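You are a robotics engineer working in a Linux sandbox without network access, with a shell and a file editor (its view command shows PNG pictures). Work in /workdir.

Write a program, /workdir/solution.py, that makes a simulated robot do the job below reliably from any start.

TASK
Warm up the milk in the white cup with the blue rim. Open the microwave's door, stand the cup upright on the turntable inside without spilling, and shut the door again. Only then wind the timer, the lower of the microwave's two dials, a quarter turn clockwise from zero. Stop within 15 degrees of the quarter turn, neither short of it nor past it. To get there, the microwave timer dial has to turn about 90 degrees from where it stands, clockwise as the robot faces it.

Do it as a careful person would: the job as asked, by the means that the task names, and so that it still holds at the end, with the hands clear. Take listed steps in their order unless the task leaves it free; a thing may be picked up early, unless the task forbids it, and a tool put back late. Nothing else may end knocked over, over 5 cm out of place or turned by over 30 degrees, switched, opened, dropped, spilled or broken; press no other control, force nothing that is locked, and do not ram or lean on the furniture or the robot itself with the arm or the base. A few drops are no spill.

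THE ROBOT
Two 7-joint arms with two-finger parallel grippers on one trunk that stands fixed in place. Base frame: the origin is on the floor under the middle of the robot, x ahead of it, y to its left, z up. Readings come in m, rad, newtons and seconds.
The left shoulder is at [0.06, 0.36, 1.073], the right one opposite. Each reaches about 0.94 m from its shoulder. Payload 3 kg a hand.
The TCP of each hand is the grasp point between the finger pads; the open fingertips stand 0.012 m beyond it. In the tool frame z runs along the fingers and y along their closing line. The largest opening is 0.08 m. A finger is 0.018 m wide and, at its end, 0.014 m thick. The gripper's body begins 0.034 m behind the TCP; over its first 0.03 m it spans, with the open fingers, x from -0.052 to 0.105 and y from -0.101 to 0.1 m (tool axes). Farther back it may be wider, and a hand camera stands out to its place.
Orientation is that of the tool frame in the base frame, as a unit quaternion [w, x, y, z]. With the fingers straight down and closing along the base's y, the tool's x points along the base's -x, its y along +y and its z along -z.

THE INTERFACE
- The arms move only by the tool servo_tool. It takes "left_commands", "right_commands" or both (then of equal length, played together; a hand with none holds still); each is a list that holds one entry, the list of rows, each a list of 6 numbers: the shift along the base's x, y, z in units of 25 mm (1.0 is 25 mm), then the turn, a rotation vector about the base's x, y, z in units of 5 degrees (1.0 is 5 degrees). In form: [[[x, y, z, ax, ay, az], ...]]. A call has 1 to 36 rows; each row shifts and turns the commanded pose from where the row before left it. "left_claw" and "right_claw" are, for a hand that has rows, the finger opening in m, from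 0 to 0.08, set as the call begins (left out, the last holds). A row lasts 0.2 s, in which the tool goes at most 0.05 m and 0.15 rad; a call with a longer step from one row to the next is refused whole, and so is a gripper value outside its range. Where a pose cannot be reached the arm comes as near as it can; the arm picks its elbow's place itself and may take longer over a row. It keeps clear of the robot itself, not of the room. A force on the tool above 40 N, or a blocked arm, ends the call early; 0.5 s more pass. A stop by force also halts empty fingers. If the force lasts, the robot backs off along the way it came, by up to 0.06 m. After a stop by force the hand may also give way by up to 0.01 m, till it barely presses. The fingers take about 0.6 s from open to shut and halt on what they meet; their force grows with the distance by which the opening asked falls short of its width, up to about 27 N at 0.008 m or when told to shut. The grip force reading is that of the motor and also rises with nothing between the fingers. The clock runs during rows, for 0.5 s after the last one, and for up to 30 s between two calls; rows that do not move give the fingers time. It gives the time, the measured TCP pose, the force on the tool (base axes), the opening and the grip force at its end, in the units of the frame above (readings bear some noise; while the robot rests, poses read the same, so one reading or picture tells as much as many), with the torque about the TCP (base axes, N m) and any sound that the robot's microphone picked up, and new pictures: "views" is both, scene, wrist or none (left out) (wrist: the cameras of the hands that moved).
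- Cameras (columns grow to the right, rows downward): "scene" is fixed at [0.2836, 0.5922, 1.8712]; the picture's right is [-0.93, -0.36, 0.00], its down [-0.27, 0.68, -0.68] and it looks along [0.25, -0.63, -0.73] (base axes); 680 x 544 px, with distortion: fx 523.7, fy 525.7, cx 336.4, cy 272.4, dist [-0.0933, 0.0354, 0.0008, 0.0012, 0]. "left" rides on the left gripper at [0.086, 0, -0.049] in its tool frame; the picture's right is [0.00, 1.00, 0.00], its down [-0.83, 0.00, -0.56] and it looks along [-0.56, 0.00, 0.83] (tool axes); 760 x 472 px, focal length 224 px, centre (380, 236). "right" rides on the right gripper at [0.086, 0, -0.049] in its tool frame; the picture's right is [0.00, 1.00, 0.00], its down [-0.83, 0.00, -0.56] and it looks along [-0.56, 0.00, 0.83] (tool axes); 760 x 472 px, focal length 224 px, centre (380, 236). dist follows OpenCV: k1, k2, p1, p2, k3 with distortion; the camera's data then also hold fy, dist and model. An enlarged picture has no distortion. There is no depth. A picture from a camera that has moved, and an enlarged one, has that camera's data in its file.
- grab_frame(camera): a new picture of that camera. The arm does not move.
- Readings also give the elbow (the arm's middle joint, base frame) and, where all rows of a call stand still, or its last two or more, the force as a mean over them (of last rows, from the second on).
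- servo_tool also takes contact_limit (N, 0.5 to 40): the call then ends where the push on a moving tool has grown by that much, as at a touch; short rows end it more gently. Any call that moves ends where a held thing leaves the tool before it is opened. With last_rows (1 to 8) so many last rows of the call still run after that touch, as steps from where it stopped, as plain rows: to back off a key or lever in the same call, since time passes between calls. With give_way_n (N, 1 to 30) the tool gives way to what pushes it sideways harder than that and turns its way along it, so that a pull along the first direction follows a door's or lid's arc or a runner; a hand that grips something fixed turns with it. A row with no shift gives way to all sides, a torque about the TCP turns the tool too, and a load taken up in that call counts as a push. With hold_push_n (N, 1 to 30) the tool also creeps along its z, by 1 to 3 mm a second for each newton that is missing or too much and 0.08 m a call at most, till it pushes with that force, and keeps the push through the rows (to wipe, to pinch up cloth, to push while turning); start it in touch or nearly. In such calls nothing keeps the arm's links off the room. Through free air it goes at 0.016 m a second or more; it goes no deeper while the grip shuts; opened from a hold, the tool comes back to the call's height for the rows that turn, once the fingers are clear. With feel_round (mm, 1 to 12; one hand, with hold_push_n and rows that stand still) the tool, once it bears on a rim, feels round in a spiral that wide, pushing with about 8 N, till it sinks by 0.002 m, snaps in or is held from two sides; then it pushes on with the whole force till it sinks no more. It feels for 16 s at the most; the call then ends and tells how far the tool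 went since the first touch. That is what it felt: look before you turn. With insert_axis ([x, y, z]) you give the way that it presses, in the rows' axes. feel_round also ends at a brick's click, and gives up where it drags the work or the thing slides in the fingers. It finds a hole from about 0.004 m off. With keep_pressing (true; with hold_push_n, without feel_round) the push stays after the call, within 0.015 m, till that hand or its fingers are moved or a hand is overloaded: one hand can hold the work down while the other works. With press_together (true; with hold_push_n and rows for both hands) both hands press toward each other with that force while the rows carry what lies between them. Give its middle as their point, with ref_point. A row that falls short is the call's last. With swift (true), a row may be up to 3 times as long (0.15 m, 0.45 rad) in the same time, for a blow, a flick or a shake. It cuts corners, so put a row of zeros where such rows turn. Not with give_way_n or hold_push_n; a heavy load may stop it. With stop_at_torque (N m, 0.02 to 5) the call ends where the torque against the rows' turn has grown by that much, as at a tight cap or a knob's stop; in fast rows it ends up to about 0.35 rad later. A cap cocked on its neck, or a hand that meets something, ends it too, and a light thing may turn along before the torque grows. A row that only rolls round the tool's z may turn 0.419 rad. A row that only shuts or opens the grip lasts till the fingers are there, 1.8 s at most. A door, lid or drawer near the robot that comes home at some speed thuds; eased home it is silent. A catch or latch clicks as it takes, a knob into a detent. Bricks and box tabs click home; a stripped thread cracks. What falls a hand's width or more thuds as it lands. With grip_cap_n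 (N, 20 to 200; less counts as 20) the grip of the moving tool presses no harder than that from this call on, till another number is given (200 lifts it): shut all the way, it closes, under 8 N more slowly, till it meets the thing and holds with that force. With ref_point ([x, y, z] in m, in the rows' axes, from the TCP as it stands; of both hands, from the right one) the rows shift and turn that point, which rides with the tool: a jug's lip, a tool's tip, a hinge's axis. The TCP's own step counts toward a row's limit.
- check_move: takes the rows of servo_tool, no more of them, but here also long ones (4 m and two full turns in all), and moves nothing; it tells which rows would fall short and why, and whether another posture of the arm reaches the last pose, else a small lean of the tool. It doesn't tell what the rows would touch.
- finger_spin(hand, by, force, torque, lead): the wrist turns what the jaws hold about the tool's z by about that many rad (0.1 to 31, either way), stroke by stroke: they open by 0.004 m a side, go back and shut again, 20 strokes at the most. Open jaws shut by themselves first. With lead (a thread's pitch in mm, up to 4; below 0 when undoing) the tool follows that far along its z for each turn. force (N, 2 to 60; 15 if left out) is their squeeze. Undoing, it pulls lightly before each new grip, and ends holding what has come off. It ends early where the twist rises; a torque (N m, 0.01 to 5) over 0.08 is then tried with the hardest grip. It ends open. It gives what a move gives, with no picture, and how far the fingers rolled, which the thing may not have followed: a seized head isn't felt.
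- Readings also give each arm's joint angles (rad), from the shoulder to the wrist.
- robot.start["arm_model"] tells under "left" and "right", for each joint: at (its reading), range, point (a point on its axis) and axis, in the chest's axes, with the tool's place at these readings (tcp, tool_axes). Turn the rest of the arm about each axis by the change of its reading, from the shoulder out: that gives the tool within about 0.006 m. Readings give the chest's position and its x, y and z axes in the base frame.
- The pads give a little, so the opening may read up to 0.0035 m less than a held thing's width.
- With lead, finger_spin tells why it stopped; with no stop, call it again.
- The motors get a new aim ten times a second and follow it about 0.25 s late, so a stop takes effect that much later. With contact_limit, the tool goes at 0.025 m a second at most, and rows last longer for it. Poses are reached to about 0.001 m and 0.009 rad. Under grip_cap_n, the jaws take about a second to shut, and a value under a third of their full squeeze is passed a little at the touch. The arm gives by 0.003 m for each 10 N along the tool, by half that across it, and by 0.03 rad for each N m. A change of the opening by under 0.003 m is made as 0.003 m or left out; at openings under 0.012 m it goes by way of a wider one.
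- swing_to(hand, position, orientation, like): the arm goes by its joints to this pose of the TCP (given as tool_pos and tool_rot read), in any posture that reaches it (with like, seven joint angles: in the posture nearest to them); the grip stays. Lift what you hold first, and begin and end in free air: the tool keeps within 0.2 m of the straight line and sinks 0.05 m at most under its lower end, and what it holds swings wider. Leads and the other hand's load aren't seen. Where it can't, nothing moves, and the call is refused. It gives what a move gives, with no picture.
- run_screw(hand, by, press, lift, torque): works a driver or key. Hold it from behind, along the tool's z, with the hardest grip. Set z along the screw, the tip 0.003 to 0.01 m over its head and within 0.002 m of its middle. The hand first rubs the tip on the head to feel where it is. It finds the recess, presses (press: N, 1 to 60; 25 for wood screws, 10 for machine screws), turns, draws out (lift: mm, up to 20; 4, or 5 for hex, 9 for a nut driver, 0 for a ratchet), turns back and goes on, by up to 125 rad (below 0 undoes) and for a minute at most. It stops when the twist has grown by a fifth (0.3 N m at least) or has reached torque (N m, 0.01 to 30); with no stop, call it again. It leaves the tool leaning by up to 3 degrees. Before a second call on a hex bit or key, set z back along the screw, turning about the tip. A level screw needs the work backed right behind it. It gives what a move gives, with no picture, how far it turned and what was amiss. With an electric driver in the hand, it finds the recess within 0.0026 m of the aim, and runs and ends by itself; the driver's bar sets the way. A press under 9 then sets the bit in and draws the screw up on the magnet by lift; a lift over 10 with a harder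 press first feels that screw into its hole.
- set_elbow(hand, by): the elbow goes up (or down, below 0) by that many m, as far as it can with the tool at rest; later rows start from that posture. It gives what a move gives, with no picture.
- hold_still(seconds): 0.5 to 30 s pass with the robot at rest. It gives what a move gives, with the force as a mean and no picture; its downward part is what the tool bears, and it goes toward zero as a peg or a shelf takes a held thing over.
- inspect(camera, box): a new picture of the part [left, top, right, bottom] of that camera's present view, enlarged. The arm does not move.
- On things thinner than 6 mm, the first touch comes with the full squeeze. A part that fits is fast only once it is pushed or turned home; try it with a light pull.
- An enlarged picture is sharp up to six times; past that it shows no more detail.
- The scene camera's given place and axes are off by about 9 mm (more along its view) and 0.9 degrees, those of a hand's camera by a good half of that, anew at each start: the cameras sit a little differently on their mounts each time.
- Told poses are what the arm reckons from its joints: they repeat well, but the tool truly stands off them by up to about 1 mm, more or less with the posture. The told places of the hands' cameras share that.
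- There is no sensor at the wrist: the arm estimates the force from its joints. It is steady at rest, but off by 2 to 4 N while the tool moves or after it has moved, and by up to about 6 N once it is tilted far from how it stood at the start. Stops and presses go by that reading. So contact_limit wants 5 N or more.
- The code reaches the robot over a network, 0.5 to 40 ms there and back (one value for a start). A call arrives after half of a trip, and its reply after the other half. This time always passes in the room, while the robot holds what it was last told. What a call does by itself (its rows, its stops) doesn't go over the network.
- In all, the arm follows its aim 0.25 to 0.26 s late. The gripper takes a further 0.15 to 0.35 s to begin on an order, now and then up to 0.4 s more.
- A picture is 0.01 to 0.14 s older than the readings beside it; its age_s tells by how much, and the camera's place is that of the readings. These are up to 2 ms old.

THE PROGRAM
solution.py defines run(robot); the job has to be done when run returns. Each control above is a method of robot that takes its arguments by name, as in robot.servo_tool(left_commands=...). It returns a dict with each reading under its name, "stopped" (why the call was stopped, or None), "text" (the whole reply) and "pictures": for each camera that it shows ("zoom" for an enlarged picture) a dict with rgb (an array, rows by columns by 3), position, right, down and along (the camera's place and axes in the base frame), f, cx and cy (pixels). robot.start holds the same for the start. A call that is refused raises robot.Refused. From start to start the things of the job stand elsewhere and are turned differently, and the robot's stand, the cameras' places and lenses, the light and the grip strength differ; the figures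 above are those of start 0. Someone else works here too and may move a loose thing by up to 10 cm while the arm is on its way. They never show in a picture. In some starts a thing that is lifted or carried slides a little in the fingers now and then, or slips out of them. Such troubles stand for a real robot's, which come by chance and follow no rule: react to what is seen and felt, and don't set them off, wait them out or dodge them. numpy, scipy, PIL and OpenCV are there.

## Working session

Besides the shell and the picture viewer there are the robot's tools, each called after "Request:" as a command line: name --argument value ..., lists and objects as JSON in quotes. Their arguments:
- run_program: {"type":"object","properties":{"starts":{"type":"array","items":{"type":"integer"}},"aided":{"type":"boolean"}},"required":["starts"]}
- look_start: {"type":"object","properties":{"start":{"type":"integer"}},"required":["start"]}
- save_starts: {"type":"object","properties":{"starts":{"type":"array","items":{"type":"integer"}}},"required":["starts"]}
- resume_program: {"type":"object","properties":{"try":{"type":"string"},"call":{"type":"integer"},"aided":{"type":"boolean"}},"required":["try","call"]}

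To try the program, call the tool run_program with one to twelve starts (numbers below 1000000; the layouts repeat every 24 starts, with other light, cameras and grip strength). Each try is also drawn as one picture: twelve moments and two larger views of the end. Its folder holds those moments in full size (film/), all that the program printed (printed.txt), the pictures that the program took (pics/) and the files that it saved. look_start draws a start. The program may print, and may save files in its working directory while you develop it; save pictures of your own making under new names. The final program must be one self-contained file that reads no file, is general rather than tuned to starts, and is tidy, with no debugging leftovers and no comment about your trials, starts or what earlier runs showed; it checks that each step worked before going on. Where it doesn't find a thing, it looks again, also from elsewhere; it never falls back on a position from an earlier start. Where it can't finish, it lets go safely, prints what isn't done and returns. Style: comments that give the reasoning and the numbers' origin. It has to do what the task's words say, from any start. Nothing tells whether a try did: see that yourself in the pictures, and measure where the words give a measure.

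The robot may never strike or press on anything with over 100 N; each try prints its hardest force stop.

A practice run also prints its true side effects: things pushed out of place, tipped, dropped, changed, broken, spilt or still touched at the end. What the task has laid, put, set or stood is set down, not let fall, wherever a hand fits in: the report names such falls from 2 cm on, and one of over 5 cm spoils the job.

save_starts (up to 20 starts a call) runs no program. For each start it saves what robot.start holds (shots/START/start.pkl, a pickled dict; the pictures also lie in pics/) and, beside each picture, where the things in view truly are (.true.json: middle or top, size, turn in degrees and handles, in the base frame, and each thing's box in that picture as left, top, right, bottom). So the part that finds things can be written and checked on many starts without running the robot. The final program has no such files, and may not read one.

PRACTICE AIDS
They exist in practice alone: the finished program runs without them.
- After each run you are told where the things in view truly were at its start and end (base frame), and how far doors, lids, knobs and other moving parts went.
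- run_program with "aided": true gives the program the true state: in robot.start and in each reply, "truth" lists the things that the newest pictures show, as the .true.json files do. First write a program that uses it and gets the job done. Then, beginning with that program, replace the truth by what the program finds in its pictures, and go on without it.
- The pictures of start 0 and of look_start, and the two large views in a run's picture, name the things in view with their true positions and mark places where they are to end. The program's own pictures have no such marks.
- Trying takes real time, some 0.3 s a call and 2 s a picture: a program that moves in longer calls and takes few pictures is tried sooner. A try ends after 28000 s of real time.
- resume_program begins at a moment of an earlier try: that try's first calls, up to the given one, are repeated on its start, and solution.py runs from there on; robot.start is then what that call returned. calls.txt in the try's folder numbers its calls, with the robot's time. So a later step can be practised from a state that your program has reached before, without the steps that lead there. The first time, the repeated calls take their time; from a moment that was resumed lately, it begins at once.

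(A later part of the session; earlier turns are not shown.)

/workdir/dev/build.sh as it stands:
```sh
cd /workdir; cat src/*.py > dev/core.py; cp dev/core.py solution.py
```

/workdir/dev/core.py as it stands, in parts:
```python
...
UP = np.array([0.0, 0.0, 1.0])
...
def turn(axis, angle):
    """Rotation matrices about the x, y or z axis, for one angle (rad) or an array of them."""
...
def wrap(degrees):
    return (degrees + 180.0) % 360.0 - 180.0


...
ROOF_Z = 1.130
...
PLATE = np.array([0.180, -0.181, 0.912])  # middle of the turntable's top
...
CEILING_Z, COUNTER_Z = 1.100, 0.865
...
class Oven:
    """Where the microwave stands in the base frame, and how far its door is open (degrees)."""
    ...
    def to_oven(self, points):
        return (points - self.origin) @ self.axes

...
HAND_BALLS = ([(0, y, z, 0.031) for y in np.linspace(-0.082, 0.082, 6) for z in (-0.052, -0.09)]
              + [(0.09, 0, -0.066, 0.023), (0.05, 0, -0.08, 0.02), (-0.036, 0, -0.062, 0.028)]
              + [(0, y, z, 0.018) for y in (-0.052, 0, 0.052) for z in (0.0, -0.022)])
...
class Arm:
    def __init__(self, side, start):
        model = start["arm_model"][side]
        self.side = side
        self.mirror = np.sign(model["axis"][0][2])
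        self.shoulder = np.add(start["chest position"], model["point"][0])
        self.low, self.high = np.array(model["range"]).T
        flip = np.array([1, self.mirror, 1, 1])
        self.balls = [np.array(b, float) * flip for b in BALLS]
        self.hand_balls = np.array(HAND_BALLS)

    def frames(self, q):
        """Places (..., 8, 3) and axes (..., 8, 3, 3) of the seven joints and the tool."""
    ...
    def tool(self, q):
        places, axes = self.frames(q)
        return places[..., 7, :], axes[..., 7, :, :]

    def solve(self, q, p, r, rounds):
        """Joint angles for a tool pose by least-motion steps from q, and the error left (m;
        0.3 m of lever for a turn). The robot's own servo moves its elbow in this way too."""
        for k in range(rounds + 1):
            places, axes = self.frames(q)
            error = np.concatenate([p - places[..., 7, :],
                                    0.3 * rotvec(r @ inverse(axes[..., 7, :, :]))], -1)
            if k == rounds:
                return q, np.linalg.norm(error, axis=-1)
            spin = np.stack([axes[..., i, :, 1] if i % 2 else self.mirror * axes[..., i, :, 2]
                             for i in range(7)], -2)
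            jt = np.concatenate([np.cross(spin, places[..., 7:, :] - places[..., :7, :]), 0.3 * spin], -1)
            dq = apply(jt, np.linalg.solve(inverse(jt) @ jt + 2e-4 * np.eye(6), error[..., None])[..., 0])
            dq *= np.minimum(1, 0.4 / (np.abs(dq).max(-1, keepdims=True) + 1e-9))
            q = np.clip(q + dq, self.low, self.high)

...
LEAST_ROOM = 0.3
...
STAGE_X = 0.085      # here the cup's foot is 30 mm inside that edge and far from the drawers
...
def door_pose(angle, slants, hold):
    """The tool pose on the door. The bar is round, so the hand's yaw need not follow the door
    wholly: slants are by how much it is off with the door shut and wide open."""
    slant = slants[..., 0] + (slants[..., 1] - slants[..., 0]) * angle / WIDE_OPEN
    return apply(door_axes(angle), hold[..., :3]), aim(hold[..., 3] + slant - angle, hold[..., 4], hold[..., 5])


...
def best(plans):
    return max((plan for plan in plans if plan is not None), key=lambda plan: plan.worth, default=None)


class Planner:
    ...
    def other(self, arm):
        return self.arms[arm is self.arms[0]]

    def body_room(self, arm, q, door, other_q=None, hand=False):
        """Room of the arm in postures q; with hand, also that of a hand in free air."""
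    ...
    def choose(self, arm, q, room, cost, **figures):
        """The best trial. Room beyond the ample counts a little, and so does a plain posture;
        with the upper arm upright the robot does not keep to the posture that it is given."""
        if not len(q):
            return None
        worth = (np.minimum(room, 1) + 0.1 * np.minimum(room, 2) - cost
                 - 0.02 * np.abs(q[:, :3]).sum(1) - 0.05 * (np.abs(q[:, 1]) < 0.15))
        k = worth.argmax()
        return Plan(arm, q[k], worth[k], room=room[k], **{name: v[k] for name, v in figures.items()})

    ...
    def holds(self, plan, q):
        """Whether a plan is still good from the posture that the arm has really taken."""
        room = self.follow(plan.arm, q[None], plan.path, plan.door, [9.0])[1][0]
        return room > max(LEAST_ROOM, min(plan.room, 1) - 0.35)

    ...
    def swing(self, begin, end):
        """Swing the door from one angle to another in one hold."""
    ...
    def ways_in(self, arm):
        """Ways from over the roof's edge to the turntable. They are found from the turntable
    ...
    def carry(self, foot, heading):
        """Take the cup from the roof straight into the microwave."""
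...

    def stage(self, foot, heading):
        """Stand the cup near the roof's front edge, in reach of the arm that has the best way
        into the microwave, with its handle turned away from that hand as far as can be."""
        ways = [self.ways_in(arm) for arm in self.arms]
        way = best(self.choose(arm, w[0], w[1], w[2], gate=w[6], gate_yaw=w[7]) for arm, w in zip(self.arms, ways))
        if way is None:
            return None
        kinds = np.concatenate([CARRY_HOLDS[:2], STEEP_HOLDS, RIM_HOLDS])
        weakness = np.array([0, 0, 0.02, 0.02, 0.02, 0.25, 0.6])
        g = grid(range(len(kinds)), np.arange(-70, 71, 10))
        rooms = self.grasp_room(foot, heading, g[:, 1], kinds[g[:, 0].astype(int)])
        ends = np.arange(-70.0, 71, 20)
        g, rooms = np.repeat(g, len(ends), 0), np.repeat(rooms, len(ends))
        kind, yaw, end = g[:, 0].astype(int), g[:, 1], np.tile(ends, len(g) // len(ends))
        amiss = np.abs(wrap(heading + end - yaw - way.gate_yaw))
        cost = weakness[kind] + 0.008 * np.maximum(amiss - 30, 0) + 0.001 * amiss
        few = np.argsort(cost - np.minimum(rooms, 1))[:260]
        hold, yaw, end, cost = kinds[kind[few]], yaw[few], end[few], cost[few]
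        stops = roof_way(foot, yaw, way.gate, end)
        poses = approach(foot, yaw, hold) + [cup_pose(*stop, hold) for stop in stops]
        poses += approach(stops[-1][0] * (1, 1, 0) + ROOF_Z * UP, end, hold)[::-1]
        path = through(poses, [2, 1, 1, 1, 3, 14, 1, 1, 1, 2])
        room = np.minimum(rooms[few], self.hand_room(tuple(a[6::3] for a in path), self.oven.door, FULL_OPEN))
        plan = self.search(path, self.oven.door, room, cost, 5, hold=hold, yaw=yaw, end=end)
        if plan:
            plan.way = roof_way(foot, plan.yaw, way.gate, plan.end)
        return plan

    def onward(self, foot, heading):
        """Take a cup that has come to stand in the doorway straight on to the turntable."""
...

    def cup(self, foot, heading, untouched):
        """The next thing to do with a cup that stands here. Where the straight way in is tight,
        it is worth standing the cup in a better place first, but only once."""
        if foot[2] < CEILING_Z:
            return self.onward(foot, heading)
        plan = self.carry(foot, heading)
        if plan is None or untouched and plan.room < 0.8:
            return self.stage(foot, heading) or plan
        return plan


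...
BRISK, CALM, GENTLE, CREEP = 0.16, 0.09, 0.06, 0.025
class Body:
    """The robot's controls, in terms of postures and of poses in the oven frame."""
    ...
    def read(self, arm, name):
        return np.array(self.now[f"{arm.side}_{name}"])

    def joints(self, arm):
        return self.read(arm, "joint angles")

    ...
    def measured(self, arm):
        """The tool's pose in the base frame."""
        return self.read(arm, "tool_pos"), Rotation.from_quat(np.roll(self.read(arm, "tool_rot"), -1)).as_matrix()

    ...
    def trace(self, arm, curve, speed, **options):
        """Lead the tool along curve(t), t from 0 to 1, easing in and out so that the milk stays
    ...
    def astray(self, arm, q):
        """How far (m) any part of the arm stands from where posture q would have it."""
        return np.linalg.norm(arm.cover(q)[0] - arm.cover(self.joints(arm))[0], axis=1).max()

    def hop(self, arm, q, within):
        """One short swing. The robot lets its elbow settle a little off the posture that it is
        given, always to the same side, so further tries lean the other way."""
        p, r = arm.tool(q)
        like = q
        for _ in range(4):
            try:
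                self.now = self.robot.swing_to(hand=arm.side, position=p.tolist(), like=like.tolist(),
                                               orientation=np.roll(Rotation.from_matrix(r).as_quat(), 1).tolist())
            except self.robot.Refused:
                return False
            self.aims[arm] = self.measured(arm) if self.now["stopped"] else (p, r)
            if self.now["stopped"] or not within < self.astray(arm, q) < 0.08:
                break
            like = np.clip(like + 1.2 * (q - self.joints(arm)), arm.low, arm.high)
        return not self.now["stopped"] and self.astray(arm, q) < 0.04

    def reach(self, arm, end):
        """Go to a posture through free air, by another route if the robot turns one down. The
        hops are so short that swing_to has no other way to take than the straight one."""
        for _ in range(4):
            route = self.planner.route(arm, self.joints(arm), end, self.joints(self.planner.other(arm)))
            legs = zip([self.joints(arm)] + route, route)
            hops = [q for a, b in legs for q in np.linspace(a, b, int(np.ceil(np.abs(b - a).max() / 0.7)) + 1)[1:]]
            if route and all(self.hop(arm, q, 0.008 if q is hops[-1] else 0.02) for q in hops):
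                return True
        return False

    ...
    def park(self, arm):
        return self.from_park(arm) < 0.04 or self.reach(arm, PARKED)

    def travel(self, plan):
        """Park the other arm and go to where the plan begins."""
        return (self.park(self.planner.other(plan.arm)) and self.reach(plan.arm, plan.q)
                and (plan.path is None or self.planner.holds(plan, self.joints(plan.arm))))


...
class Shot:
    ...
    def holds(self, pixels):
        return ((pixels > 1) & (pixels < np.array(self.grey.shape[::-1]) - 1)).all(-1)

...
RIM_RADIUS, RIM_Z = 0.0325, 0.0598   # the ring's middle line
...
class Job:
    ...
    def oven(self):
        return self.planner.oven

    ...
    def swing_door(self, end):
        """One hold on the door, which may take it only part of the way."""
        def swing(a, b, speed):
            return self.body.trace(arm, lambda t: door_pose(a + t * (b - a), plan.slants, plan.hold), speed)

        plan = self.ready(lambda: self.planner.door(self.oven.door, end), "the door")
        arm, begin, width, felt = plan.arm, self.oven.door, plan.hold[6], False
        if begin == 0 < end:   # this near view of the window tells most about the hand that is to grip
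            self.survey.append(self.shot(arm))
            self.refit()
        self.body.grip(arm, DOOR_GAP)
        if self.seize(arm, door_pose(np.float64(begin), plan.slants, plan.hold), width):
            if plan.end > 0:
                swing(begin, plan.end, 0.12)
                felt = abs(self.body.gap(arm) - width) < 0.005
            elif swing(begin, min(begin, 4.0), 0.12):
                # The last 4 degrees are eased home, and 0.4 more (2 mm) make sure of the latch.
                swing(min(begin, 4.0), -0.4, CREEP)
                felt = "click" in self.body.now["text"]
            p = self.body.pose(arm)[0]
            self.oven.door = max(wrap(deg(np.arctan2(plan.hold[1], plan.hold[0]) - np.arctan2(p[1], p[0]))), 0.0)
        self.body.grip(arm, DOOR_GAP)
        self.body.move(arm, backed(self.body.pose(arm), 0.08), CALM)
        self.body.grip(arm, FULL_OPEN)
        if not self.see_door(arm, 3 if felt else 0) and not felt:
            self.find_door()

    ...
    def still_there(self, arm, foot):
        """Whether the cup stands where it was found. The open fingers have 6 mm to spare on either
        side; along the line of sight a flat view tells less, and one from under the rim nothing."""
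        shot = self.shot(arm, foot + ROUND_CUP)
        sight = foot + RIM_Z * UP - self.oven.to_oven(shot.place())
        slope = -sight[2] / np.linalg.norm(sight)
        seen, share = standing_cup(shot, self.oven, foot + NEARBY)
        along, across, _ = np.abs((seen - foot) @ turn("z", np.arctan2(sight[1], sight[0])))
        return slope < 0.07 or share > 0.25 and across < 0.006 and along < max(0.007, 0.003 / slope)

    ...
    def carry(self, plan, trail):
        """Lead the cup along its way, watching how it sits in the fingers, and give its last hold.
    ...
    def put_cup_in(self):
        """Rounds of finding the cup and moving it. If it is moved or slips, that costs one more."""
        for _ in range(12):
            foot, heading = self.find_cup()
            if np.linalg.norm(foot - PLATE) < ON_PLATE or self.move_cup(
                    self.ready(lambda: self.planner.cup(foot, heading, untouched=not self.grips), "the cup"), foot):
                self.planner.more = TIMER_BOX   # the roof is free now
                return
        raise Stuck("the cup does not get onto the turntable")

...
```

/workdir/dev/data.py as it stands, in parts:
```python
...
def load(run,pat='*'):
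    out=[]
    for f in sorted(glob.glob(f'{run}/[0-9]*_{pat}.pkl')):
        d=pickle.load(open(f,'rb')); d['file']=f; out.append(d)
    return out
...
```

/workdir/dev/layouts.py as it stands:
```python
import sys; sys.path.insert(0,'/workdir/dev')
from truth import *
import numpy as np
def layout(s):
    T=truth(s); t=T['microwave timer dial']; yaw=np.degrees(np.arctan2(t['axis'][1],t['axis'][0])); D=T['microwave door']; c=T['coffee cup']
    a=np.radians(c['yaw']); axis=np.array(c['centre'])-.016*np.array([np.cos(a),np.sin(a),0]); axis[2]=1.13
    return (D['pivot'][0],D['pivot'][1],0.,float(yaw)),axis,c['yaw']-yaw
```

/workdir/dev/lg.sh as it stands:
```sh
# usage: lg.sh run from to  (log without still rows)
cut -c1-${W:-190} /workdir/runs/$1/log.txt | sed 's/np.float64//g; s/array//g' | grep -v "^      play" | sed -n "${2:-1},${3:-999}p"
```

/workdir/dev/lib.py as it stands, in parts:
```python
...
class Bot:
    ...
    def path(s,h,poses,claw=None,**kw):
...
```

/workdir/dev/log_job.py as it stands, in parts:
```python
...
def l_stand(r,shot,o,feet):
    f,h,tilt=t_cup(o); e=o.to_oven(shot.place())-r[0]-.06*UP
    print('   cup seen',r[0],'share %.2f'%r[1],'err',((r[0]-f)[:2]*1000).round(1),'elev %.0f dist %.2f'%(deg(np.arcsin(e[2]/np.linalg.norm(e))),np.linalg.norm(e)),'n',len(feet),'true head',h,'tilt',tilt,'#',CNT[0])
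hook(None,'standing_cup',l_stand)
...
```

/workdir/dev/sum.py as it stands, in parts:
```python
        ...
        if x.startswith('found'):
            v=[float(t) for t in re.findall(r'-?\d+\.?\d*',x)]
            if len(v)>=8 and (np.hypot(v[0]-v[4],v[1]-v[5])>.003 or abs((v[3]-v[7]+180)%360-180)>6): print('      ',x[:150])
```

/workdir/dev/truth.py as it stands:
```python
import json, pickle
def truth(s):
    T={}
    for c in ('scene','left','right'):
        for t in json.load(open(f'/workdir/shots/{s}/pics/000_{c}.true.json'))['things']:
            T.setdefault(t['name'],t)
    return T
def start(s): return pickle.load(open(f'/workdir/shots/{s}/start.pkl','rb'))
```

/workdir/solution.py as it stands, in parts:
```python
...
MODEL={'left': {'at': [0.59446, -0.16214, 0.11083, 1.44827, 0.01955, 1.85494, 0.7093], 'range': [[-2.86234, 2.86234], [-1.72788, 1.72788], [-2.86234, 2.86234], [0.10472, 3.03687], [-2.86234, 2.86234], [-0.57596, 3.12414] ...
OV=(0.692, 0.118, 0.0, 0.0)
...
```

```bash
cd /workdir && grep -v "^left\|^right\|^chest" runs/013_start58/printed.txt | cut -c1-220 | head -24
```

```text
[array([-1.115,  1.084,  1.906,  2.206, -2.264,  0.69 , -2.225]), array([-1.115,  1.084,  1.906,  2.206, -2.264,  0.69 , -2.225]), array([-1.006,  1.358,  1.828,  1.958, -1.91 ,  0.579, -2.476])]
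like [-0.134  0.235  0.747  2.163 -1.715  0.544 -1.726] got [-0.098  0.229  0.71   2.162 -1.717  0.543 -1.719] astray 0.003 elbow [ 0.197 -0.319  1.367] dt 1.9
like [-0.625  0.659  1.327  2.185 -1.989  0.617 -1.976] got [-0.593  0.6    1.281  2.176 -1.969  0.565 -1.951] astray 0.018 elbow [ 0.268 -0.405  1.321] dt 1.6
like [-1.115  1.084  1.906  2.206 -2.264  0.69  -2.225] got [-1.138  1.021  1.899  2.194 -2.253  0.639 -2.183] astray 0.020 elbow [ 0.238 -0.559  1.261] dt 1.8
like [-1.006  1.358  1.828  1.958 -1.91   0.579 -2.476] got [-1.058  1.073  1.696  1.93  -1.785  0.339 -2.375] astray 0.081 elbow [ 0.265 -0.557  1.233] dt 1.3
repeat
like [-1.006  1.358  1.828  1.958 -1.91   0.579 -2.476] got [-1.063  1.018  1.669  1.923 -1.761  0.29  -2.356] astray 0.096 elbow [ 0.26  -0.551  1.246] dt 0.8
time_s: 142.2
like [-1.006  1.358  1.828  1.958 -1.91   0.579 -2.476] got [-1.068  0.958  1.637  1.92  -1.733  0.239 -2.339] astray 0.113 elbow [ 0.255 -0.544  1.259] dt 0.8
like [-1.006  1.358  1.828  1.958 -1.91   0.579 -2.476] got [-1.07   0.897  1.606  1.915 -1.705  0.187 -2.32 ] astray 0.129 elbow [ 0.25  -0.536  1.272] dt 0.8
like [-1.006  1.358  1.828  1.958 -1.91   0.579 -2.476] got [-1.072  0.843  1.576  1.909 -1.679  0.141 -2.306] astray 0.143 elbow [ 0.245 -0.527  1.283] dt 0.8
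like [-1.006  1.358  1.828  1.958 -1.91   0.579 -2.476] got [-1.07   0.791  1.546  1.906 -1.651  0.096 -2.293] astray 0.157 elbow [ 0.241 -0.519  1.294] dt 0.8
like [-1.006  1.358  1.828  1.958 -1.91   0.579 -2.476] got [-1.065  0.738  1.513  1.904 -1.621  0.051 -2.283] astray 0.171 elbow [ 0.237 -0.509  1.304] dt 0.8
hold
[-1.065  0.738  1.513  1.904 -1.621  0.051 -2.283]
set_elbow; want z [ 0.29  -0.574  1.16 ]
-0.14350378532973185 [-1.016  1.311  1.808  1.953 -1.888  0.543 -2.461] astray 0.014 [ 0.286 -0.573  1.173]
time_s: 150.2
-0.012603785329731831 [-1.     1.377  1.838  1.96  -1.916  0.597 -2.485] astray 0.005 [ 0.292 -0.574  1.155]
time_s: 151.1
again
like [-1.006  1.358  1.828  1.958 -1.91   0.579 -2.476] got [-1.023  1.283  1.794  1.95  -1.876  0.517 -2.449] astray 0.022 elbow [ 0.284 -0.572  1.18 ] dt 0.9
like [-1.006  1.358  1.828  1.958 -1.91   0.579 -2.476] got [-1.037  1.211  1.759  1.943 -1.845  0.456 -2.423] astray 0.042 elbow [ 0.278 -0.569  1.199] dt 0.8
```

```bash
cd /workdir && cat > dev/e5.py <<'EOF'

import pickle
np.set_printoptions(precision=3,suppress=True,linewidth=200)
def null_move(arm,q,by):
    p,r=arm.tool(q); n=int(abs(by)/.02)+1; d0=None
    for _ in range(n):
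        places,axes=arm.frames(q)
        spin=np.stack([axes[i,:,1] if i%2 else arm.mirror*axes[i,:,2] for i in range(7)])
        J=np.c_[np.cross(spin,places[7]-places[:7]),spin].T
        d=np.linalg.svd(J)[2][-1]
        if d0 is None: d0=d*np.sign(d[2])
        d=d*np.sign(d@d0); d0=d
        q=arm.solve(q+d*by/n,p,r,3)[0]
    return q
def run(robot):
    st=dict(robot.start); st['arm_model']=MODEL
    P=Planner(st); P.oven=Oven(*OV); P.oven.door=99.; B=Body(robot,P); arm=P.arms[1]
    D=[]
    def sw(q,like,tag=''):
        p,r=arm.tool(q); t0=B.now['time_s']; b=B.joints(arm)
        try: B.now=robot.swing_to(hand=arm.side,position=p.tolist(),like=like.tolist(),orientation=np.roll(Rotation.from_matrix(r).as_quat(),1).tolist())
        except robot.Refused as e: print('refused',str(e)[:100]); return
        g=B.joints(arm); s=arm.solve(b,p,r,30)[0]; D.append((b,like,g))
        print(tag,'like',like,'got-like',g-like,'|got-minnorm| %.3f |like-minnorm| %.3f'%(np.abs(g-s).max(),np.abs(like-s).max()),'dt %.1f'%(B.now['time_s']-t0))
    for base in (np.array([-0.3,0.3,0.3,1.9,-1.0,1.2,-1.5]),np.array([-0.7,0.7,0.6,1.7,0.5,1.2,-0.5])):
        print('room',P.body_room(arm,base,99.,hand=True))
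        B.reach(arm,base); print('at',B.joints(arm))
        for by in (0,0,0.15,0.4,0.8,-0.15,-0.4,-0.8,1.2,-1.2,1.6):
            q=null_move(arm,B.joints(arm),by)
            if P.body_room(arm,q,99.,hand=True)<1: print('skip',by); continue
            sw(q,q,'%.2f'%by)
    pickle.dump(D,open('D.pkl','wb'))
EOF
cat > dev/mk5.py <<'EOF'
import sys; sys.path.insert(0,'/workdir/dev')
from truth import *
from layouts import *
import numpy as np, json
s=int(sys.argv[1]); st=start(s); o,_,_=layout(s); print(o)
m=json.loads(json.dumps(st['arm_model'],default=lambda a:np.asarray(a).tolist()))
open('/workdir/solution.py','w').write(open('/workdir/dev/core.py').read()+f"\nMODEL={m!r}\nOV={tuple(float(x) for x in o)!r}\n"+open('/workdir/dev/'+sys.argv[2]).read())
EOF
python dev/mk5.py 10 e5.py
```

```text
(0.692, 0.118, 0.0, 0.0)
```

Request:
resume_program --try "012_start58" --call 87

```text
start 58: the program ran to its end; ended at 149 s after 9 calls; force stops 4, the hardest at 48 N; side effects: none; picture: runs/014_start58/film.png
truly, at the start (base frame, m): microwave door middle [0.706, -0.054, 1.001], turned to 0.0 degrees (shut 0.0, open 100.0); coffee cup middle [0.854, -0.164, 1.16], turned 147.0 degrees; microwave timer dial middle [0.678, -0.284, 0.957], turned to 0.0 degrees (shut 0.0, open 300.0); microwave power dial middle [0.678, -0.284, 1.054], turned to 180.0 degrees (shut 0.0, open 180.0); savory drawer middle [0.933, -0.397, 1.34], slid to 0.0 (shut 0.0, open 0.117); allspice drawer middle [0.933, -0.275, 1.34], slid to 0.0 (shut 0.0, open 0.117); dinner plate middle [0.937, -0.47, 1.437], turned -178.0 degrees; dinner plate middle [0.937, -0.471, 1.446], turned 179.0 degrees; cinnamon drawer middle [0.933, -0.397, 1.245], slid to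 0.0 (shut 0.0, open 0.117); dinner plate middle [0.939, -0.471, 1.455], turned 177.0 degrees; lovage drawer middle [0.933, -0.519, 1.34], slid to 0.0 (shut 0.0, open 0.117); cloves drawer middle [0.933, -0.275, 1.245], slid to 0.0 (shut 0.0, open 0.117); cake plate middle [0.928, -0.206, 1.437], turned 180.0 degrees; cake plate middle [0.929, -0.205, 1.428], turned -178.0 degrees; cake plate middle [0.927, -0.205, 1.446], turned -179.0 degrees; cake plate middle [0.929, -0.205, 1.455], turned 180.0 degrees
truly, at the end (base frame, m): microwave door middle [0.52, 0.132, 1.001], turned to 99.2 degrees (shut 0.0, open 100.0); coffee cup middle [0.779, -0.049, 1.16], turned 94.0 degrees; microwave plate top [0.872, -0.062, 0.912], turned -90.0 degrees; microwave timer dial middle [0.678, -0.284, 0.957], turned to 0.0 degrees (shut 0.0, open 300.0); microwave power dial middle [0.678, -0.284, 1.054], turned to 180.0 degrees (shut 0.0, open 180.0); dresser middle drawer middle [0.746, -0.58, 0.708], slid to 0.0 (shut 0.0, open 0.328); microwave turntable middle [0.872, -0.062, 0.908], turned to 0.0 degrees (shut 0.0, open 90.0); dresser left drawer middle [0.746, -0.08, 0.708], slid to 0.0 (shut 0.0, open 0.328); bread tray middle [0.908, -0.65, 0.872], turned -90.0 degrees; cinnamon drawer middle [0.933, -0.397, 1.245], slid to 0.0 (shut 0.0, open 0.117); cloves drawer middle [0.933, -0.275, 1.245], slid to 0.0 (shut 0.0, open 0.117); anise drawer middle [0.933, -0.519, 1.245], slid to 0.0 (shut 0.0, open 0.117)
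truly, parts that move: microwave door turns from 0 (shut) to 100 (open) degrees: 0 at the start, 0 to 99.2 on the way, 99.2 at the end; microwave timer dial turns from 0 (shut) to 300 (open) degrees: 0 at the start, 0 to 0 on the way, 0 at the end; microwave power dial turns from 0 (shut) to 180 (open) degrees: 180 at the start, 180 to 180 on the way, 180 at the end; savory drawer slides from 0 (shut) to 117 (open) mm: 0 at the start, 0 to 0 on the way, 0 at the end; allspice drawer slides from 0 (shut) to 117 (open) mm: 0 at the start, 0 to 0 on the way, 0 at the end; cinnamon drawer slides from 0 (shut) to 117 (open) mm: 0 at the start, 0 to 0 on the way, 0 at the end; lovage drawer slides from 0 (shut) to 117 (open) mm: 0 at the start, 0 to 0 on the way, 0 at the end; cloves drawer slides from 0 (shut) to 117 (open) mm: 0 at the start, 0 to 0 on the way, 0 at the end
room -1.6116673201322558
at [-0.276  0.298  0.276  1.895 -0.998  1.201 -1.496]
skip 0
skip 0
skip 0.15
skip 0.4
skip 0.8
skip -0.15
skip -0.4
skip -0.8
skip 1.2
skip -1.2
skip 1.6
room -1.2784727592529221
at [-0.768  0.703  0.635  1.735  0.531  1.183 -0.611]
skip 0
skip 0
skip 0.15
skip 0.4
skip 0.8
skip -0.15
skip -0.4
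skip -0.8
skip 1.2
skip -1.2
skip 1.6
```

```bash
cd /workdir && cat runs/014_start58/printed.txt | cut -c1-220 | head -40
```

```text
room -1.6116673201322558
at [-0.276  0.298  0.276  1.895 -0.998  1.201 -1.496]
skip 0
skip 0
skip 0.15
skip 0.4
skip 0.8
skip -0.15
skip -0.4
skip -0.8
skip 1.2
skip -1.2
skip 1.6
room -1.2784727592529221
at [-0.768  0.703  0.635  1.735  0.531  1.183 -0.611]
skip 0
skip 0
skip 0.15
skip 0.4
skip 0.8
skip -0.15
skip -0.4
skip -0.8
skip 1.2
skip -1.2
skip 1.6
```

```bash
cd /workdir && python - <<'EOF'
s=open('dev/e5.py').read()
s=s.replace("for base in (np.array([-0.3,0.3,0.3,1.9,-1.0,1.2,-1.5]),np.array([-0.7,0.7,0.6,1.7,0.5,1.2,-0.5])):","for base in (np.array([-1.2,0.3,0.3,1.7,-1.0,1.2,-1.5]),np.array([-1.4,0.8,0.8,1.7,-0.8,0.9,-0.5])):")
s=s.replace("        B.reach(arm,base);","        if P.body_room(arm,base,99.,hand=True)<1: continue\n        B.reach(arm,base);")
open('dev/e5.py','w').write(s)
EOF
python dev/mk5.py 10 e5.py; python - <<'EOF'
import sys; sys.path.insert(0,'/workdir/dev')
from core import *; from layouts import *
P=Planner(start(10)); P.oven=Oven(*layout(10)[0])
for b in (np.array([-1.2,0.3,0.3,1.7,-1.0,1.2,-1.5]),np.array([-1.4,0.8,0.8,1.7,-0.8,0.9,-0.5])): print(P.body_room(P.arms[1],b,99.,hand=True),P.arms[1].tool(b)[0])
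EOF
```

```text
(0.692, 0.118, 0.0, 0.0)
3.8597940477457913 [ 0.35405893 -0.96901844  1.11748354]
-0.5780292857776989 [ 0.56525342 -0.81817532  0.87648473]
```

```bash
cd /workdir && sed -i 's/np.array(\[-1.4,0.8,0.8,1.7,-0.8,0.9,-0.5\])/np.array([-1.9,0.8,0.8,1.5,-0.8,0.9,-0.5])/' dev/e5.py && python dev/mk5.py 10 e5.py; python - <<'EOF'
import sys; sys.path.insert(0,'/workdir/dev')
from core import *; from layouts import *
P=Planner(start(10)); P.oven=Oven(*layout(10)[0])
for b in (np.array([-1.9,0.8,0.8,1.5,-0.8,0.9,-0.5]),): print(P.body_room(P.arms[1],b,99.,hand=True),P.arms[1].tool(b)[0])
EOF
```

```text
(0.692, 0.118, 0.0, 0.0)
4.6394 [ 0.25779631 -1.08438779  0.9564555 ]
```

Request:
resume_program --try "012_start58" --call 87

```text
start 58: the program ran to its end; ended at 179 s after 28 calls; force stops 0; side effects: none; picture: runs/015_start58/film.png
truly, at the start (base frame, m): microwave door middle [0.706, -0.054, 1.001], turned to 0.0 degrees (shut 0.0, open 100.0); coffee cup middle [0.854, -0.164, 1.16], turned 147.0 degrees; microwave timer dial middle [0.678, -0.284, 0.957], turned to 0.0 degrees (shut 0.0, open 300.0); microwave power dial middle [0.678, -0.284, 1.054], turned to 180.0 degrees (shut 0.0, open 180.0); savory drawer middle [0.933, -0.397, 1.34], slid to 0.0 (shut 0.0, open 0.117); allspice drawer middle [0.933, -0.275, 1.34], slid to 0.0 (shut 0.0, open 0.117); dinner plate middle [0.937, -0.47, 1.437], turned -178.0 degrees; dinner plate middle [0.937, -0.471, 1.446], turned 179.0 degrees; cinnamon drawer middle [0.933, -0.397, 1.245], slid to 0.0 (shut 0.0, open 0.117); dinner plate middle [0.939, -0.471, 1.455], turned 177.0 degrees; lovage drawer middle [0.933, -0.519, 1.34], slid to 0.0 (shut 0.0, open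 0.117); cloves drawer middle [0.933, -0.275, 1.245], slid to 0.0 (shut 0.0, open 0.117); cake plate middle [0.928, -0.206, 1.437], turned 180.0 degrees; cake plate middle [0.929, -0.205, 1.428], turned -178.0 degrees; cake plate middle [0.927, -0.205, 1.446], turned -179.0 degrees; cake plate middle [0.929, -0.205, 1.455], turned 180.0 degrees
truly, at the end (base frame, m): microwave door middle [0.52, 0.132, 1.001], turned to 99.2 degrees (shut 0.0, open 100.0); coffee cup middle [0.779, -0.049, 1.16], turned 94.0 degrees; microwave plate top [0.872, -0.062, 0.912], turned -90.0 degrees; microwave timer dial middle [0.678, -0.284, 0.957], turned to 0.0 degrees (shut 0.0, open 300.0); slice of bread middle [0.627, -0.86, 0.867]
truly, parts that move: microwave door turns from 0 (shut) to 100 (open) degrees: 0 at the start, 0 to 99.2 on the way, 99.2 at the end; microwave timer dial turns from 0 (shut) to 300 (open) degrees: 0 at the start, 0 to 0 on the way, 0 at the end; microwave power dial turns from 0 (shut) to 180 (open) degrees: 180 at the start, 180 to 180 on the way, 180 at the end; savory drawer slides from 0 (shut) to 117 (open) mm: 0 at the start, 0 to 0 on the way, 0 at the end; allspice drawer slides from 0 (shut) to 117 (open) mm: 0 at the start, 0 to 0 on the way, 0 at the end; cinnamon drawer slides from 0 (shut) to 117 (open) mm: 0 at the start, 0 to 0 on the way, 0 at the end; lovage drawer slides from 0 (shut) to 117 (open) mm: 0 at the start, 0 to 0 on the way, 0 at the end; cloves drawer slides from 0 (shut) to 117 (open) mm: 0 at the start, 0 to 0 on the way, 0 at the end
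-0.003 -0.003] |got-minnorm| 0.598 |like-minnorm| 0.585 dt 1.7
1.20 like [-1.724  0.442  0.956  1.684 -1.232  1.377 -1.425] got-like [ 0.059 -0.032 -0.083  0.004  0.035 -0.033 -0.01 ] |got-minnorm| 0.787 |like-minnorm| 0.870 dt 2.1
-1.20 like [-0.943  0.285 -0.001  1.713 -0.923  1.141 -1.531] got-like [ 0.027 -0.002 -0.032  0.003  0.012 -0.01  -0.01 ] |got-minnorm| 0.906 |like-minnorm| 0.874 dt 2.3
1.60 like [-1.827  0.521  1.115  1.682 -1.32   1.448 -1.412] got-like [-0.004  0.003  0.004  0.002 -0.005  0.001  0.002] |got-minnorm| 1.152 |like-minnorm| 1.148 dt 2.8
room 4.6394
at [-1.892  0.792  0.787  1.501 -0.785  0.894 -0.506]
0.00 like [-1.892  0.792  0.787  1.501 -0.785  0.894 -0.506] got-like [ 0.023 -0.015 -0.037  0.     0.036 -0.011 -0.018] |got-minnorm| 0.037 |like-minnorm| 0.000 dt 0.8
0.00 like [-1.869  0.777  0.75   1.501 -0.749  0.883 -0.524] got-like [ 0.035 -0.023 -0.054  0.003  0.051 -0.019 -0.024] |got-minnorm| 0.054 |like-minnorm| 0.000 dt 0.7
0.15 like [-1.893  0.794  0.786  1.496 -0.781  0.898 -0.512] got-like [ 0.039 -0.03  -0.062  0.007  0.057 -0.025 -0.026] |got-minnorm| 0.028 |like-minnorm| 0.090 dt 0.8
0.40 like [-1.995  0.886  0.958  1.482 -0.949  0.977 -0.448] got-like [ 0.009 -0.01  -0.016  0.002  0.014 -0.01  -0.004] |got-minnorm| 0.218 |like-minnorm| 0.234 dt 1.3
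0.80 like [-2.15   1.216  1.375  1.453 -1.39   1.257 -0.343] got-like [ 0.017 -0.068 -0.073  0.004  0.078 -0.056 -0.006] |got-minnorm| 0.377 |like-minnorm| 0.455 dt 2.1
-0.15 like [-2.11   1.079  1.223  1.462 -1.227  1.142 -0.365] got-like [-0.002  0.005  0.006 -0.001 -0.007  0.005 -0.   ] |got-minnorm| 0.078 |like-minnorm| 0.085 dt 0.8
-0.40 like [-2.021  0.918  1.01   1.478 -1.006  1.006 -0.425] got-like [ 0.033 -0.038 -0.064 -0.     0.067 -0.029 -0.025] |got-minnorm| 0.295 |like-minnorm| 0.228 dt 2.0
-0.80 like [-1.671  0.678  0.466  1.517 -0.498  0.804 -0.643] got-like [ 0.032 -0.01  -0.045  0.001  0.046 -0.008 -0.031] |got-minnorm| 0.525 |like-minnorm| 0.480 dt 1.6
1.20 like [-2.077  1.006  1.129  1.461 -1.119  1.084 -0.402] got-like [ 0.03  -0.048 -0.066  0.003  0.068 -0.04  -0.02 ] |got-minnorm| 0.642 |like-minnorm| 0.708 dt 2.5
-1.20 like [-1.58   0.654  0.346  1.52  -0.389  0.783 -0.707] got-like [ 0.027 -0.008 -0.035  0.005  0.024 -0.006 -0.014] |got-minnorm| 0.752 |like-minnorm| 0.717 dt 2.8
1.60 like [-2.119  1.103  1.25   1.453 -1.251  1.169 -0.373] got-like [ 0.004 -0.    -0.002 -0.004  0.003  0.004 -0.002] |got-minnorm| 0.937 |like-minnorm| 0.939 dt 2.3
```

```bash
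cd /workdir && cat > dev/st.py <<'EOF'
import sys,glob,re,pickle; sys.path.insert(0,'/workdir/dev')
from core import *
rows=[]
for d in sorted(sum((glob.glob('/workdir/runs/'+a) for a in sys.argv[1:]),[])):
    L=open(d+'/log.txt').read().replace('np.float64','').replace('array','').split('\n')
    foot=None
    for x in L:
        if x.startswith('found'): foot=np.array([float(t) for t in re.findall(r'-?\d+\.?\d*',x)][:3])
        if x.startswith('   cup seen'):
            k=int(x.split('#')[-1]); f=glob.glob(d+'/%03d_stillthere.pkl'%k)
            if not f: continue
            D=pickle.load(open(f[0],'rb')); v=[float(t) for t in re.findall(r'-?\d+\.?\d*(?:e-?\d+)?',x.replace('nan','0'))]
            o=Oven(*D['oven'][:4]); eye=o.to_oven(np.array(D['pic']['position'])); s=foot+RIM_Z*UP-eye
            e=(np.array(v[:3])-foot)@turn('z',np.arctan2(s[1],s[0]))
            rows.append((-s[2]/np.linalg.norm(s),np.linalg.norm(s),e[0]*1e3,e[1]*1e3,v[3],d.split('/')[-1],k))
for r in sorted(rows): print('slope %.2f dist %.2f along %5.1f across %5.1f share %.2f %s %d'%r)
EOF
python dev/st.py '011_*' '012_*' | awk '{a=$6<0?-$6:$6; c=$8<0?-$8:$8; if ($2<0.5||a>3||c>3||$10<0.6) print}'; python dev/st.py '011_*' '012_*' | wc -l
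```

```text
slope -0.22 dist 0.10 along  -1.9 across  -1.0 share 0.30 011_start0 18
slope -0.22 dist 0.10 along  -0.6 across  -3.0 share 0.38 011_start0 38
slope -0.21 dist 0.10 along  -1.4 across  -1.8 share 0.35 011_start0 28
slope -0.21 dist 0.10 along   7.4 across  -5.0 share 0.35 012_start48 35
slope 0.06 dist 0.13 along  -4.2 across  -6.2 share 0.25 011_start0 37
slope 0.07 dist 0.14 along -14.4 across  -8.2 share 0.30 011_start0 17
slope 0.07 dist 0.13 along -33.4 across -13.5 share 0.30 012_start48 17
slope 0.07 dist 0.14 along -31.8 across   1.2 share 0.38 012_start48 34
slope 0.07 dist 0.14 along   1.4 across   3.1 share 0.38 011_start0 27
slope 0.18 dist 0.16 along   0.2 across   1.2 share 0.80 011_start0 16
slope 0.19 dist 0.16 along  -3.1 across   1.3 share 0.78 011_start0 26
slope 0.19 dist 0.16 along -14.8 across  -3.3 share 0.70 012_start48 33
slope 0.19 dist 0.16 along -13.7 across  -2.8 share 0.68 012_start48 16
slope 0.19 dist 0.16 along   2.8 across   0.1 share 0.78 011_start0 36
slope 0.28 dist 0.18 along  -9.8 across  -2.8 share 0.72 012_start48 15
slope 0.28 dist 0.18 along -11.6 across  -1.5 share 0.65 012_start48 27
slope 0.28 dist 0.18 along  -1.9 across   0.4 share 1.00 011_start0 25
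slope 0.28 dist 0.18 along -11.7 across  -4.5 share 0.72 012_start48 22
slope 0.28 dist 0.18 along  -1.7 across   0.5 share 1.00 011_start0 15
slope 0.28 dist 0.18 along  -9.8 across  -3.8 share 0.80 012_start48 32
slope 0.28 dist 0.18 along  -1.8 across  -0.7 share 0.97 011_start0 35
slope 0.81 dist 0.19 along  18.9 across   3.7 share 1.00 012_start52 15
slope 0.98 dist 0.08 along   2.1 across  -0.0 share 0.53 012_start49 54
98
```

```bash
cd /workdir
python - <<'EOF'
import re
def sub(f,a,b,n=1):
    s=open(f).read(); assert s.count(a)>=1,(f,a); s=s.replace(a,b) if n==0 else s.replace(a,b,n); open(f,'w').write(s)
f='src/50_moves.py'
s=open(f).read(); a=s.index('    def hop('); b=s.index('    def reach(')
s=s[:a]+'''    def hop(self, arm, q, within):
        """One short swing. The robot lets its elbow settle off the posture that it is given. An
        elbow that is too high or low is then set right; else the next swing leans the other way."""
        p, r = arm.tool(q)
        like, rise = q, 0.0
        for _ in range(4):
            try:
                self.now = (self.robot.set_elbow(hand=arm.side, by=rise) if rise else self.robot.swing_to(
                    hand=arm.side, position=p.tolist(), like=like.tolist(),
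                    orientation=np.roll(Rotation.from_matrix(r).as_quat(), 1).tolist()))
            except self.robot.Refused:
                return False
            self.aims[arm] = self.measured(arm) if self.now["stopped"] else (p, r)
            if self.now["stopped"] or self.astray(arm, q) < within:
                break
            miss = arm.elbow(q) - arm.elbow(self.joints(arm))
            rise = float(miss[2]) if abs(miss[2]) > max(0.4 * np.linalg.norm(miss), 0.005) else 0.0
            if not rise and self.astray(arm, q) > 0.08:
                break
            like = np.clip(like + 1.2 * (q - self.joints(arm)) * (not rise), arm.low, arm.high)
        return not self.now["stopped"] and self.astray(arm, q) < 0.04

'''+s[b:]
s=s.replace('''        """Park the other arm and go to where the plan begins."""
        return (self.park(self.planner.other(plan.arm)) and self.reach(plan.arm, plan.q)
                and (plan.path is None or self.planner.holds(plan, self.joints(plan.arm))))
''','''        """Park the other arm and go to where the plan begins; later plans shun a posture that failed."""
        if not self.park(self.planner.other(plan.arm)):
            return False
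        if self.reach(plan.arm, plan.q) and (plan.path is None or self.planner.holds(plan, self.joints(plan.arm))):
            return True
        plan.arm.shunned.append(plan.q)
        return False
''')
open(f,'w').write(s)
sub('src/30_arm.py','''        self.hand_balls = np.array(HAND_BALLS)
''','''        self.hand_balls = np.array(HAND_BALLS)
        self.shunned = []   # postures that the robot would not take
''')
sub('src/30_arm.py','''    def solve(self''','''    def elbow(self, q):
        return self.frames(q)[0][..., 3, :]

    def solve(self''')
f='src/40_plan.py'
sub(f,'''                 - 0.02 * np.abs(q[:, :3]).sum(1) - 0.05 * (np.abs(q[:, 1]) < 0.15))
''','''                 - 0.02 * np.abs(q[:, :3]).sum(1) - 0.05 * (np.abs(q[:, 1]) < 0.15)
                 - 0.4 * sum(np.abs(q - failed).max(1) < 0.4 for failed in arm.shunned))
''')
sub(f,'''    def stage(self, foot, heading):
        """Stand the cup near the roof's front edge, in reach of the arm that has the best way
        into the microwave, with its handle turned away from that hand as far as can be."""
        ways = [self.ways_in(arm) for arm in self.arms]
        way = best(self.choose(arm, w[0], w[1], w[2], gate=w[6], gate_yaw=w[7]) for arm, w in zip(self.arms, ways))
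        if way is None:
            return None
''','''    def stage(self, foot, heading, way):
        """Stand the cup near the roof's front edge, where this way into the microwave begins, with
        its handle turned away from the hand. If it stands there already, it must gain 25 degrees."""
''')
sub(f,'''        cost = weakness[kind] + 0.008 * np.maximum(amiss - 30, 0) + 0.001 * amiss
''','''        if np.hypot(foot[0] - STAGE_X, foot[1] - way.gate[1]) < 0.03:
            rooms = rooms * (amiss < abs(wrap(heading - way.gate_yaw)) - 25)
        cost = weakness[kind] + 0.008 * np.maximum(amiss - 30, 0) + 0.001 * amiss
''')
sub(f,"few = np.argsort(cost - np.minimum(rooms, 1))[:260]","few = np.argsort(cost - np.minimum(rooms, 1) + 9 * (rooms <= LEAST_ROOM))[:260]")
s=open(f).read(); a=s.index('    def cup(self')
s=s[:a]+'''    def cup(self, foot, heading):
        """The next thing to do with a cup that stands here. Where the straight way in is tighter
        than the microwave itself makes it, it is worth standing the cup in a better place first."""
        if foot[2] < CEILING_Z:
            return self.onward(foot, heading)
        ways = [self.ways_in(arm) for arm in self.arms]
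        way = best(self.choose(arm, *w[:3], gate=w[6], gate_yaw=w[7]) for arm, w in zip(self.arms, ways))
        plan = self.carry(foot, heading)
        if way and (plan is None or plan.room < 0.8 * min(way.room, 1)):
            return self.stage(foot, heading, way) or plan
        return plan


'''
open(f,'w').write(s)
f='src/70_job.py'
sub(f,"self.planner.cup(foot, heading, untouched=not self.grips)","self.planner.cup(foot, heading)")
sub(f,'''        side; along the line of sight a flat view tells less, and one from under the rim nothing."""''','''        side. The rim is seen to 5 mm at worst, so along the line of sight a flat view tells less,
        and one from the rim's own height nothing."""''')
sub(f,"return slope < 0.07 or share > 0.25 and across < 0.006 and along < max(0.007, 0.003 / slope)","return slope < 0.15 or share > 0.25 and across < 0.007 and along < max(0.007, 0.005 / slope)")
sub(f,'''        def swing(a, b, speed):
            return self.body.trace(arm, lambda t: door_pose(a + t * (b - a), plan.slants, plan.hold), speed)
''','''        def swing(a, b, speed, **options):
            return self.body.trace(arm, lambda t: door_pose(a + t * (b - a), plan.slants, plan.hold), speed, **options)
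''')
sub(f,"swing(min(begin, 4.0), -0.4, CREEP)","swing(min(begin, 4.0), -0.4, CREEP, contact_limit=15)")
EOF
sh dev/build.sh
cat > dev/t2.py <<'EOF'
import sys,time; sys.path.insert(0,'/workdir/dev')
import core as C
from core import *; from layouts import *
np.set_printoptions(precision=3,suppress=True,linewidth=200)
def chain(P,foot,hd,rng=None):
    out=[]
    for k in range(8):
        p=P.cup(foot,hd)
        if p is None: return False,' '.join(out)+' NONE at %s %d'%(foot[:2],hd)
        if hasattr(p,'spot'): return True,' '.join(out+['carry %s%.2f p%d off%.3f'%(p.arm.side[0].upper(),p.room,p.hold[0],np.linalg.norm(p.spot-PLATE))])
        hd=wrap(hd+p.end-p.yaw); foot=p.way[-1][0]*(1,1,0)+ROOF_Z*UP
        if rng is not None: hd+=rng.normal(0,2); foot=foot+np.r_[rng.normal(0,.002,2),0]
        out.append('st %s%.2f p%d/%d ->%d;'%(p.arm.side[0].upper(),p.room,p.hold[0],p.hold[2]*1000,hd))
    return False,' '.join(out)+' LOOP'
if __name__=='__main__':
  n=int(sys.argv[1])
  for s in map(int,sys.argv[2:]):
    rng=np.random.default_rng(s+1000*n)
    o,cup,hd=layout(s)
    for k in range(n+1):
        if k%4==0:
            P=Planner(start(s)); P.rng=np.random.default_rng(k); P.oven=Oven(*(np.array(o)+(k>0)*rng.normal(0,1,4)*(.002,.002,0,.1))); P.oven.door=99.+(k>0)*rng.uniform(-1,.6)
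        t=time.time(); foot=P.oven.to_oven(cup); h=wrap(hd)
        if k:
            while True:
                a=rng.uniform(0,7); f=foot+rng.uniform(.02,.1)*np.array([np.cos(a),np.sin(a),0])
                if .06<f[0]<.30 and -.42<f[1]<-.035: break
            foot=f; h=wrap(h+rng.uniform(-20,20))
        ok,txt=chain(P,foot,h,rng)
        print('OK ' if ok else 'BAD',s,k,foot[:2],round(h),txt,'%.0fs'%(time.time()-t),flush=True)
EOF
export OMP_NUM_THREADS=1 OPENBLAS_NUM_THREADS=1; (python dev/t2.py 0 $(seq 0 11) > /tmp/a.txt &  python dev/t2.py 0 $(seq 12 23) > /tmp/b.txt; wait); cat /tmp/a.txt /tmp/b.txt
```

```text
OK  0 0 [ 0.086 -0.27 ] -172 st R1.41 p52/53 ->-81; carry R0.99 p18 off0.000 10s
OK  1 0 [ 0.115 -0.153] -139 st L1.89 p45/53 ->161; st L1.84 p45/53 ->112; st L1.27 p45/53 ->83; carry R0.99 p18 off0.065 3s
OK  2 0 [ 0.124 -0.365] 81 carry L0.99 p18 off0.045 4s
OK  3 0 [ 0.119 -0.196] -98 carry R0.99 p18 off0.000 4s
OK  4 0 [ 0.053 -0.399] 113 carry R0.91 p18 off0.000 6s
OK  5 0 [ 0.105 -0.229] -62 carry L0.99 p18 off0.000 7s
OK  6 0 [ 0.138 -0.217] -1 carry R0.99 p18 off0.000 5s
OK  7 0 [ 0.157 -0.108] 17 carry L0.96 p12 off0.025 3s
OK  8 0 [ 0.148 -0.217] 1 carry L0.99 p18 off0.000 7s
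OK  9 0 [ 0.174 -0.428] 79 carry R0.84 p12 off0.000 4s
OK  10 0 [ 0.175 -0.291] 147 st R1.01 p20/62 ->97; carry R0.99 p18 off0.025 5s
OK  11 0 [ 0.066 -0.171] 75 carry L0.98 p18 off0.000 3s
OK  12 0 [ 0.085 -0.188] 142 st L1.41 p52/53 ->79; carry R0.99 p18 off0.000 8s
OK  13 0 [ 0.08  -0.116] 133 st L1.47 p52/53 ->83; carry R0.99 p18 off0.000 8s
OK  14 0 [ 0.063 -0.184] -60 carry R0.99 p18 off0.000 6s
OK  15 0 [ 0.179 -0.202] 104 st L1.13 p5/65 ->75; carry L0.99 p18 off0.045 5s
OK  16 0 [ 0.129 -0.104] 80 carry L0.88 p26 off0.080 2s
OK  17 0 [ 0.083 -0.437] 98 st L0.96 p52/53 ->88; carry L0.99 p18 off0.045 7s
OK  18 0 [ 0.101 -0.221] -154 st R1.47 p52/53 ->-82; carry R0.99 p18 off0.000 5s
OK  19 0 [ 0.115 -0.428] -5 carry R0.99 p18 off0.000 8s
OK  20 0 [ 0.145 -0.363] -118 st R1.24 p45/53 ->-88; carry L0.87 p26 off0.025 5s
OK  21 0 [ 0.095 -0.254] 158 st L1.37 p45/53 ->96; carry L0.99 p18 off0.000 5s
OK  22 0 [ 0.055 -0.23 ] 35 carry R0.99 p18 off0.000 5s
OK  23 0 [ 0.182 -0.309] -87 st R0.97 p5/65 ->-81; carry R0.96 p12 off0.000 4s
```

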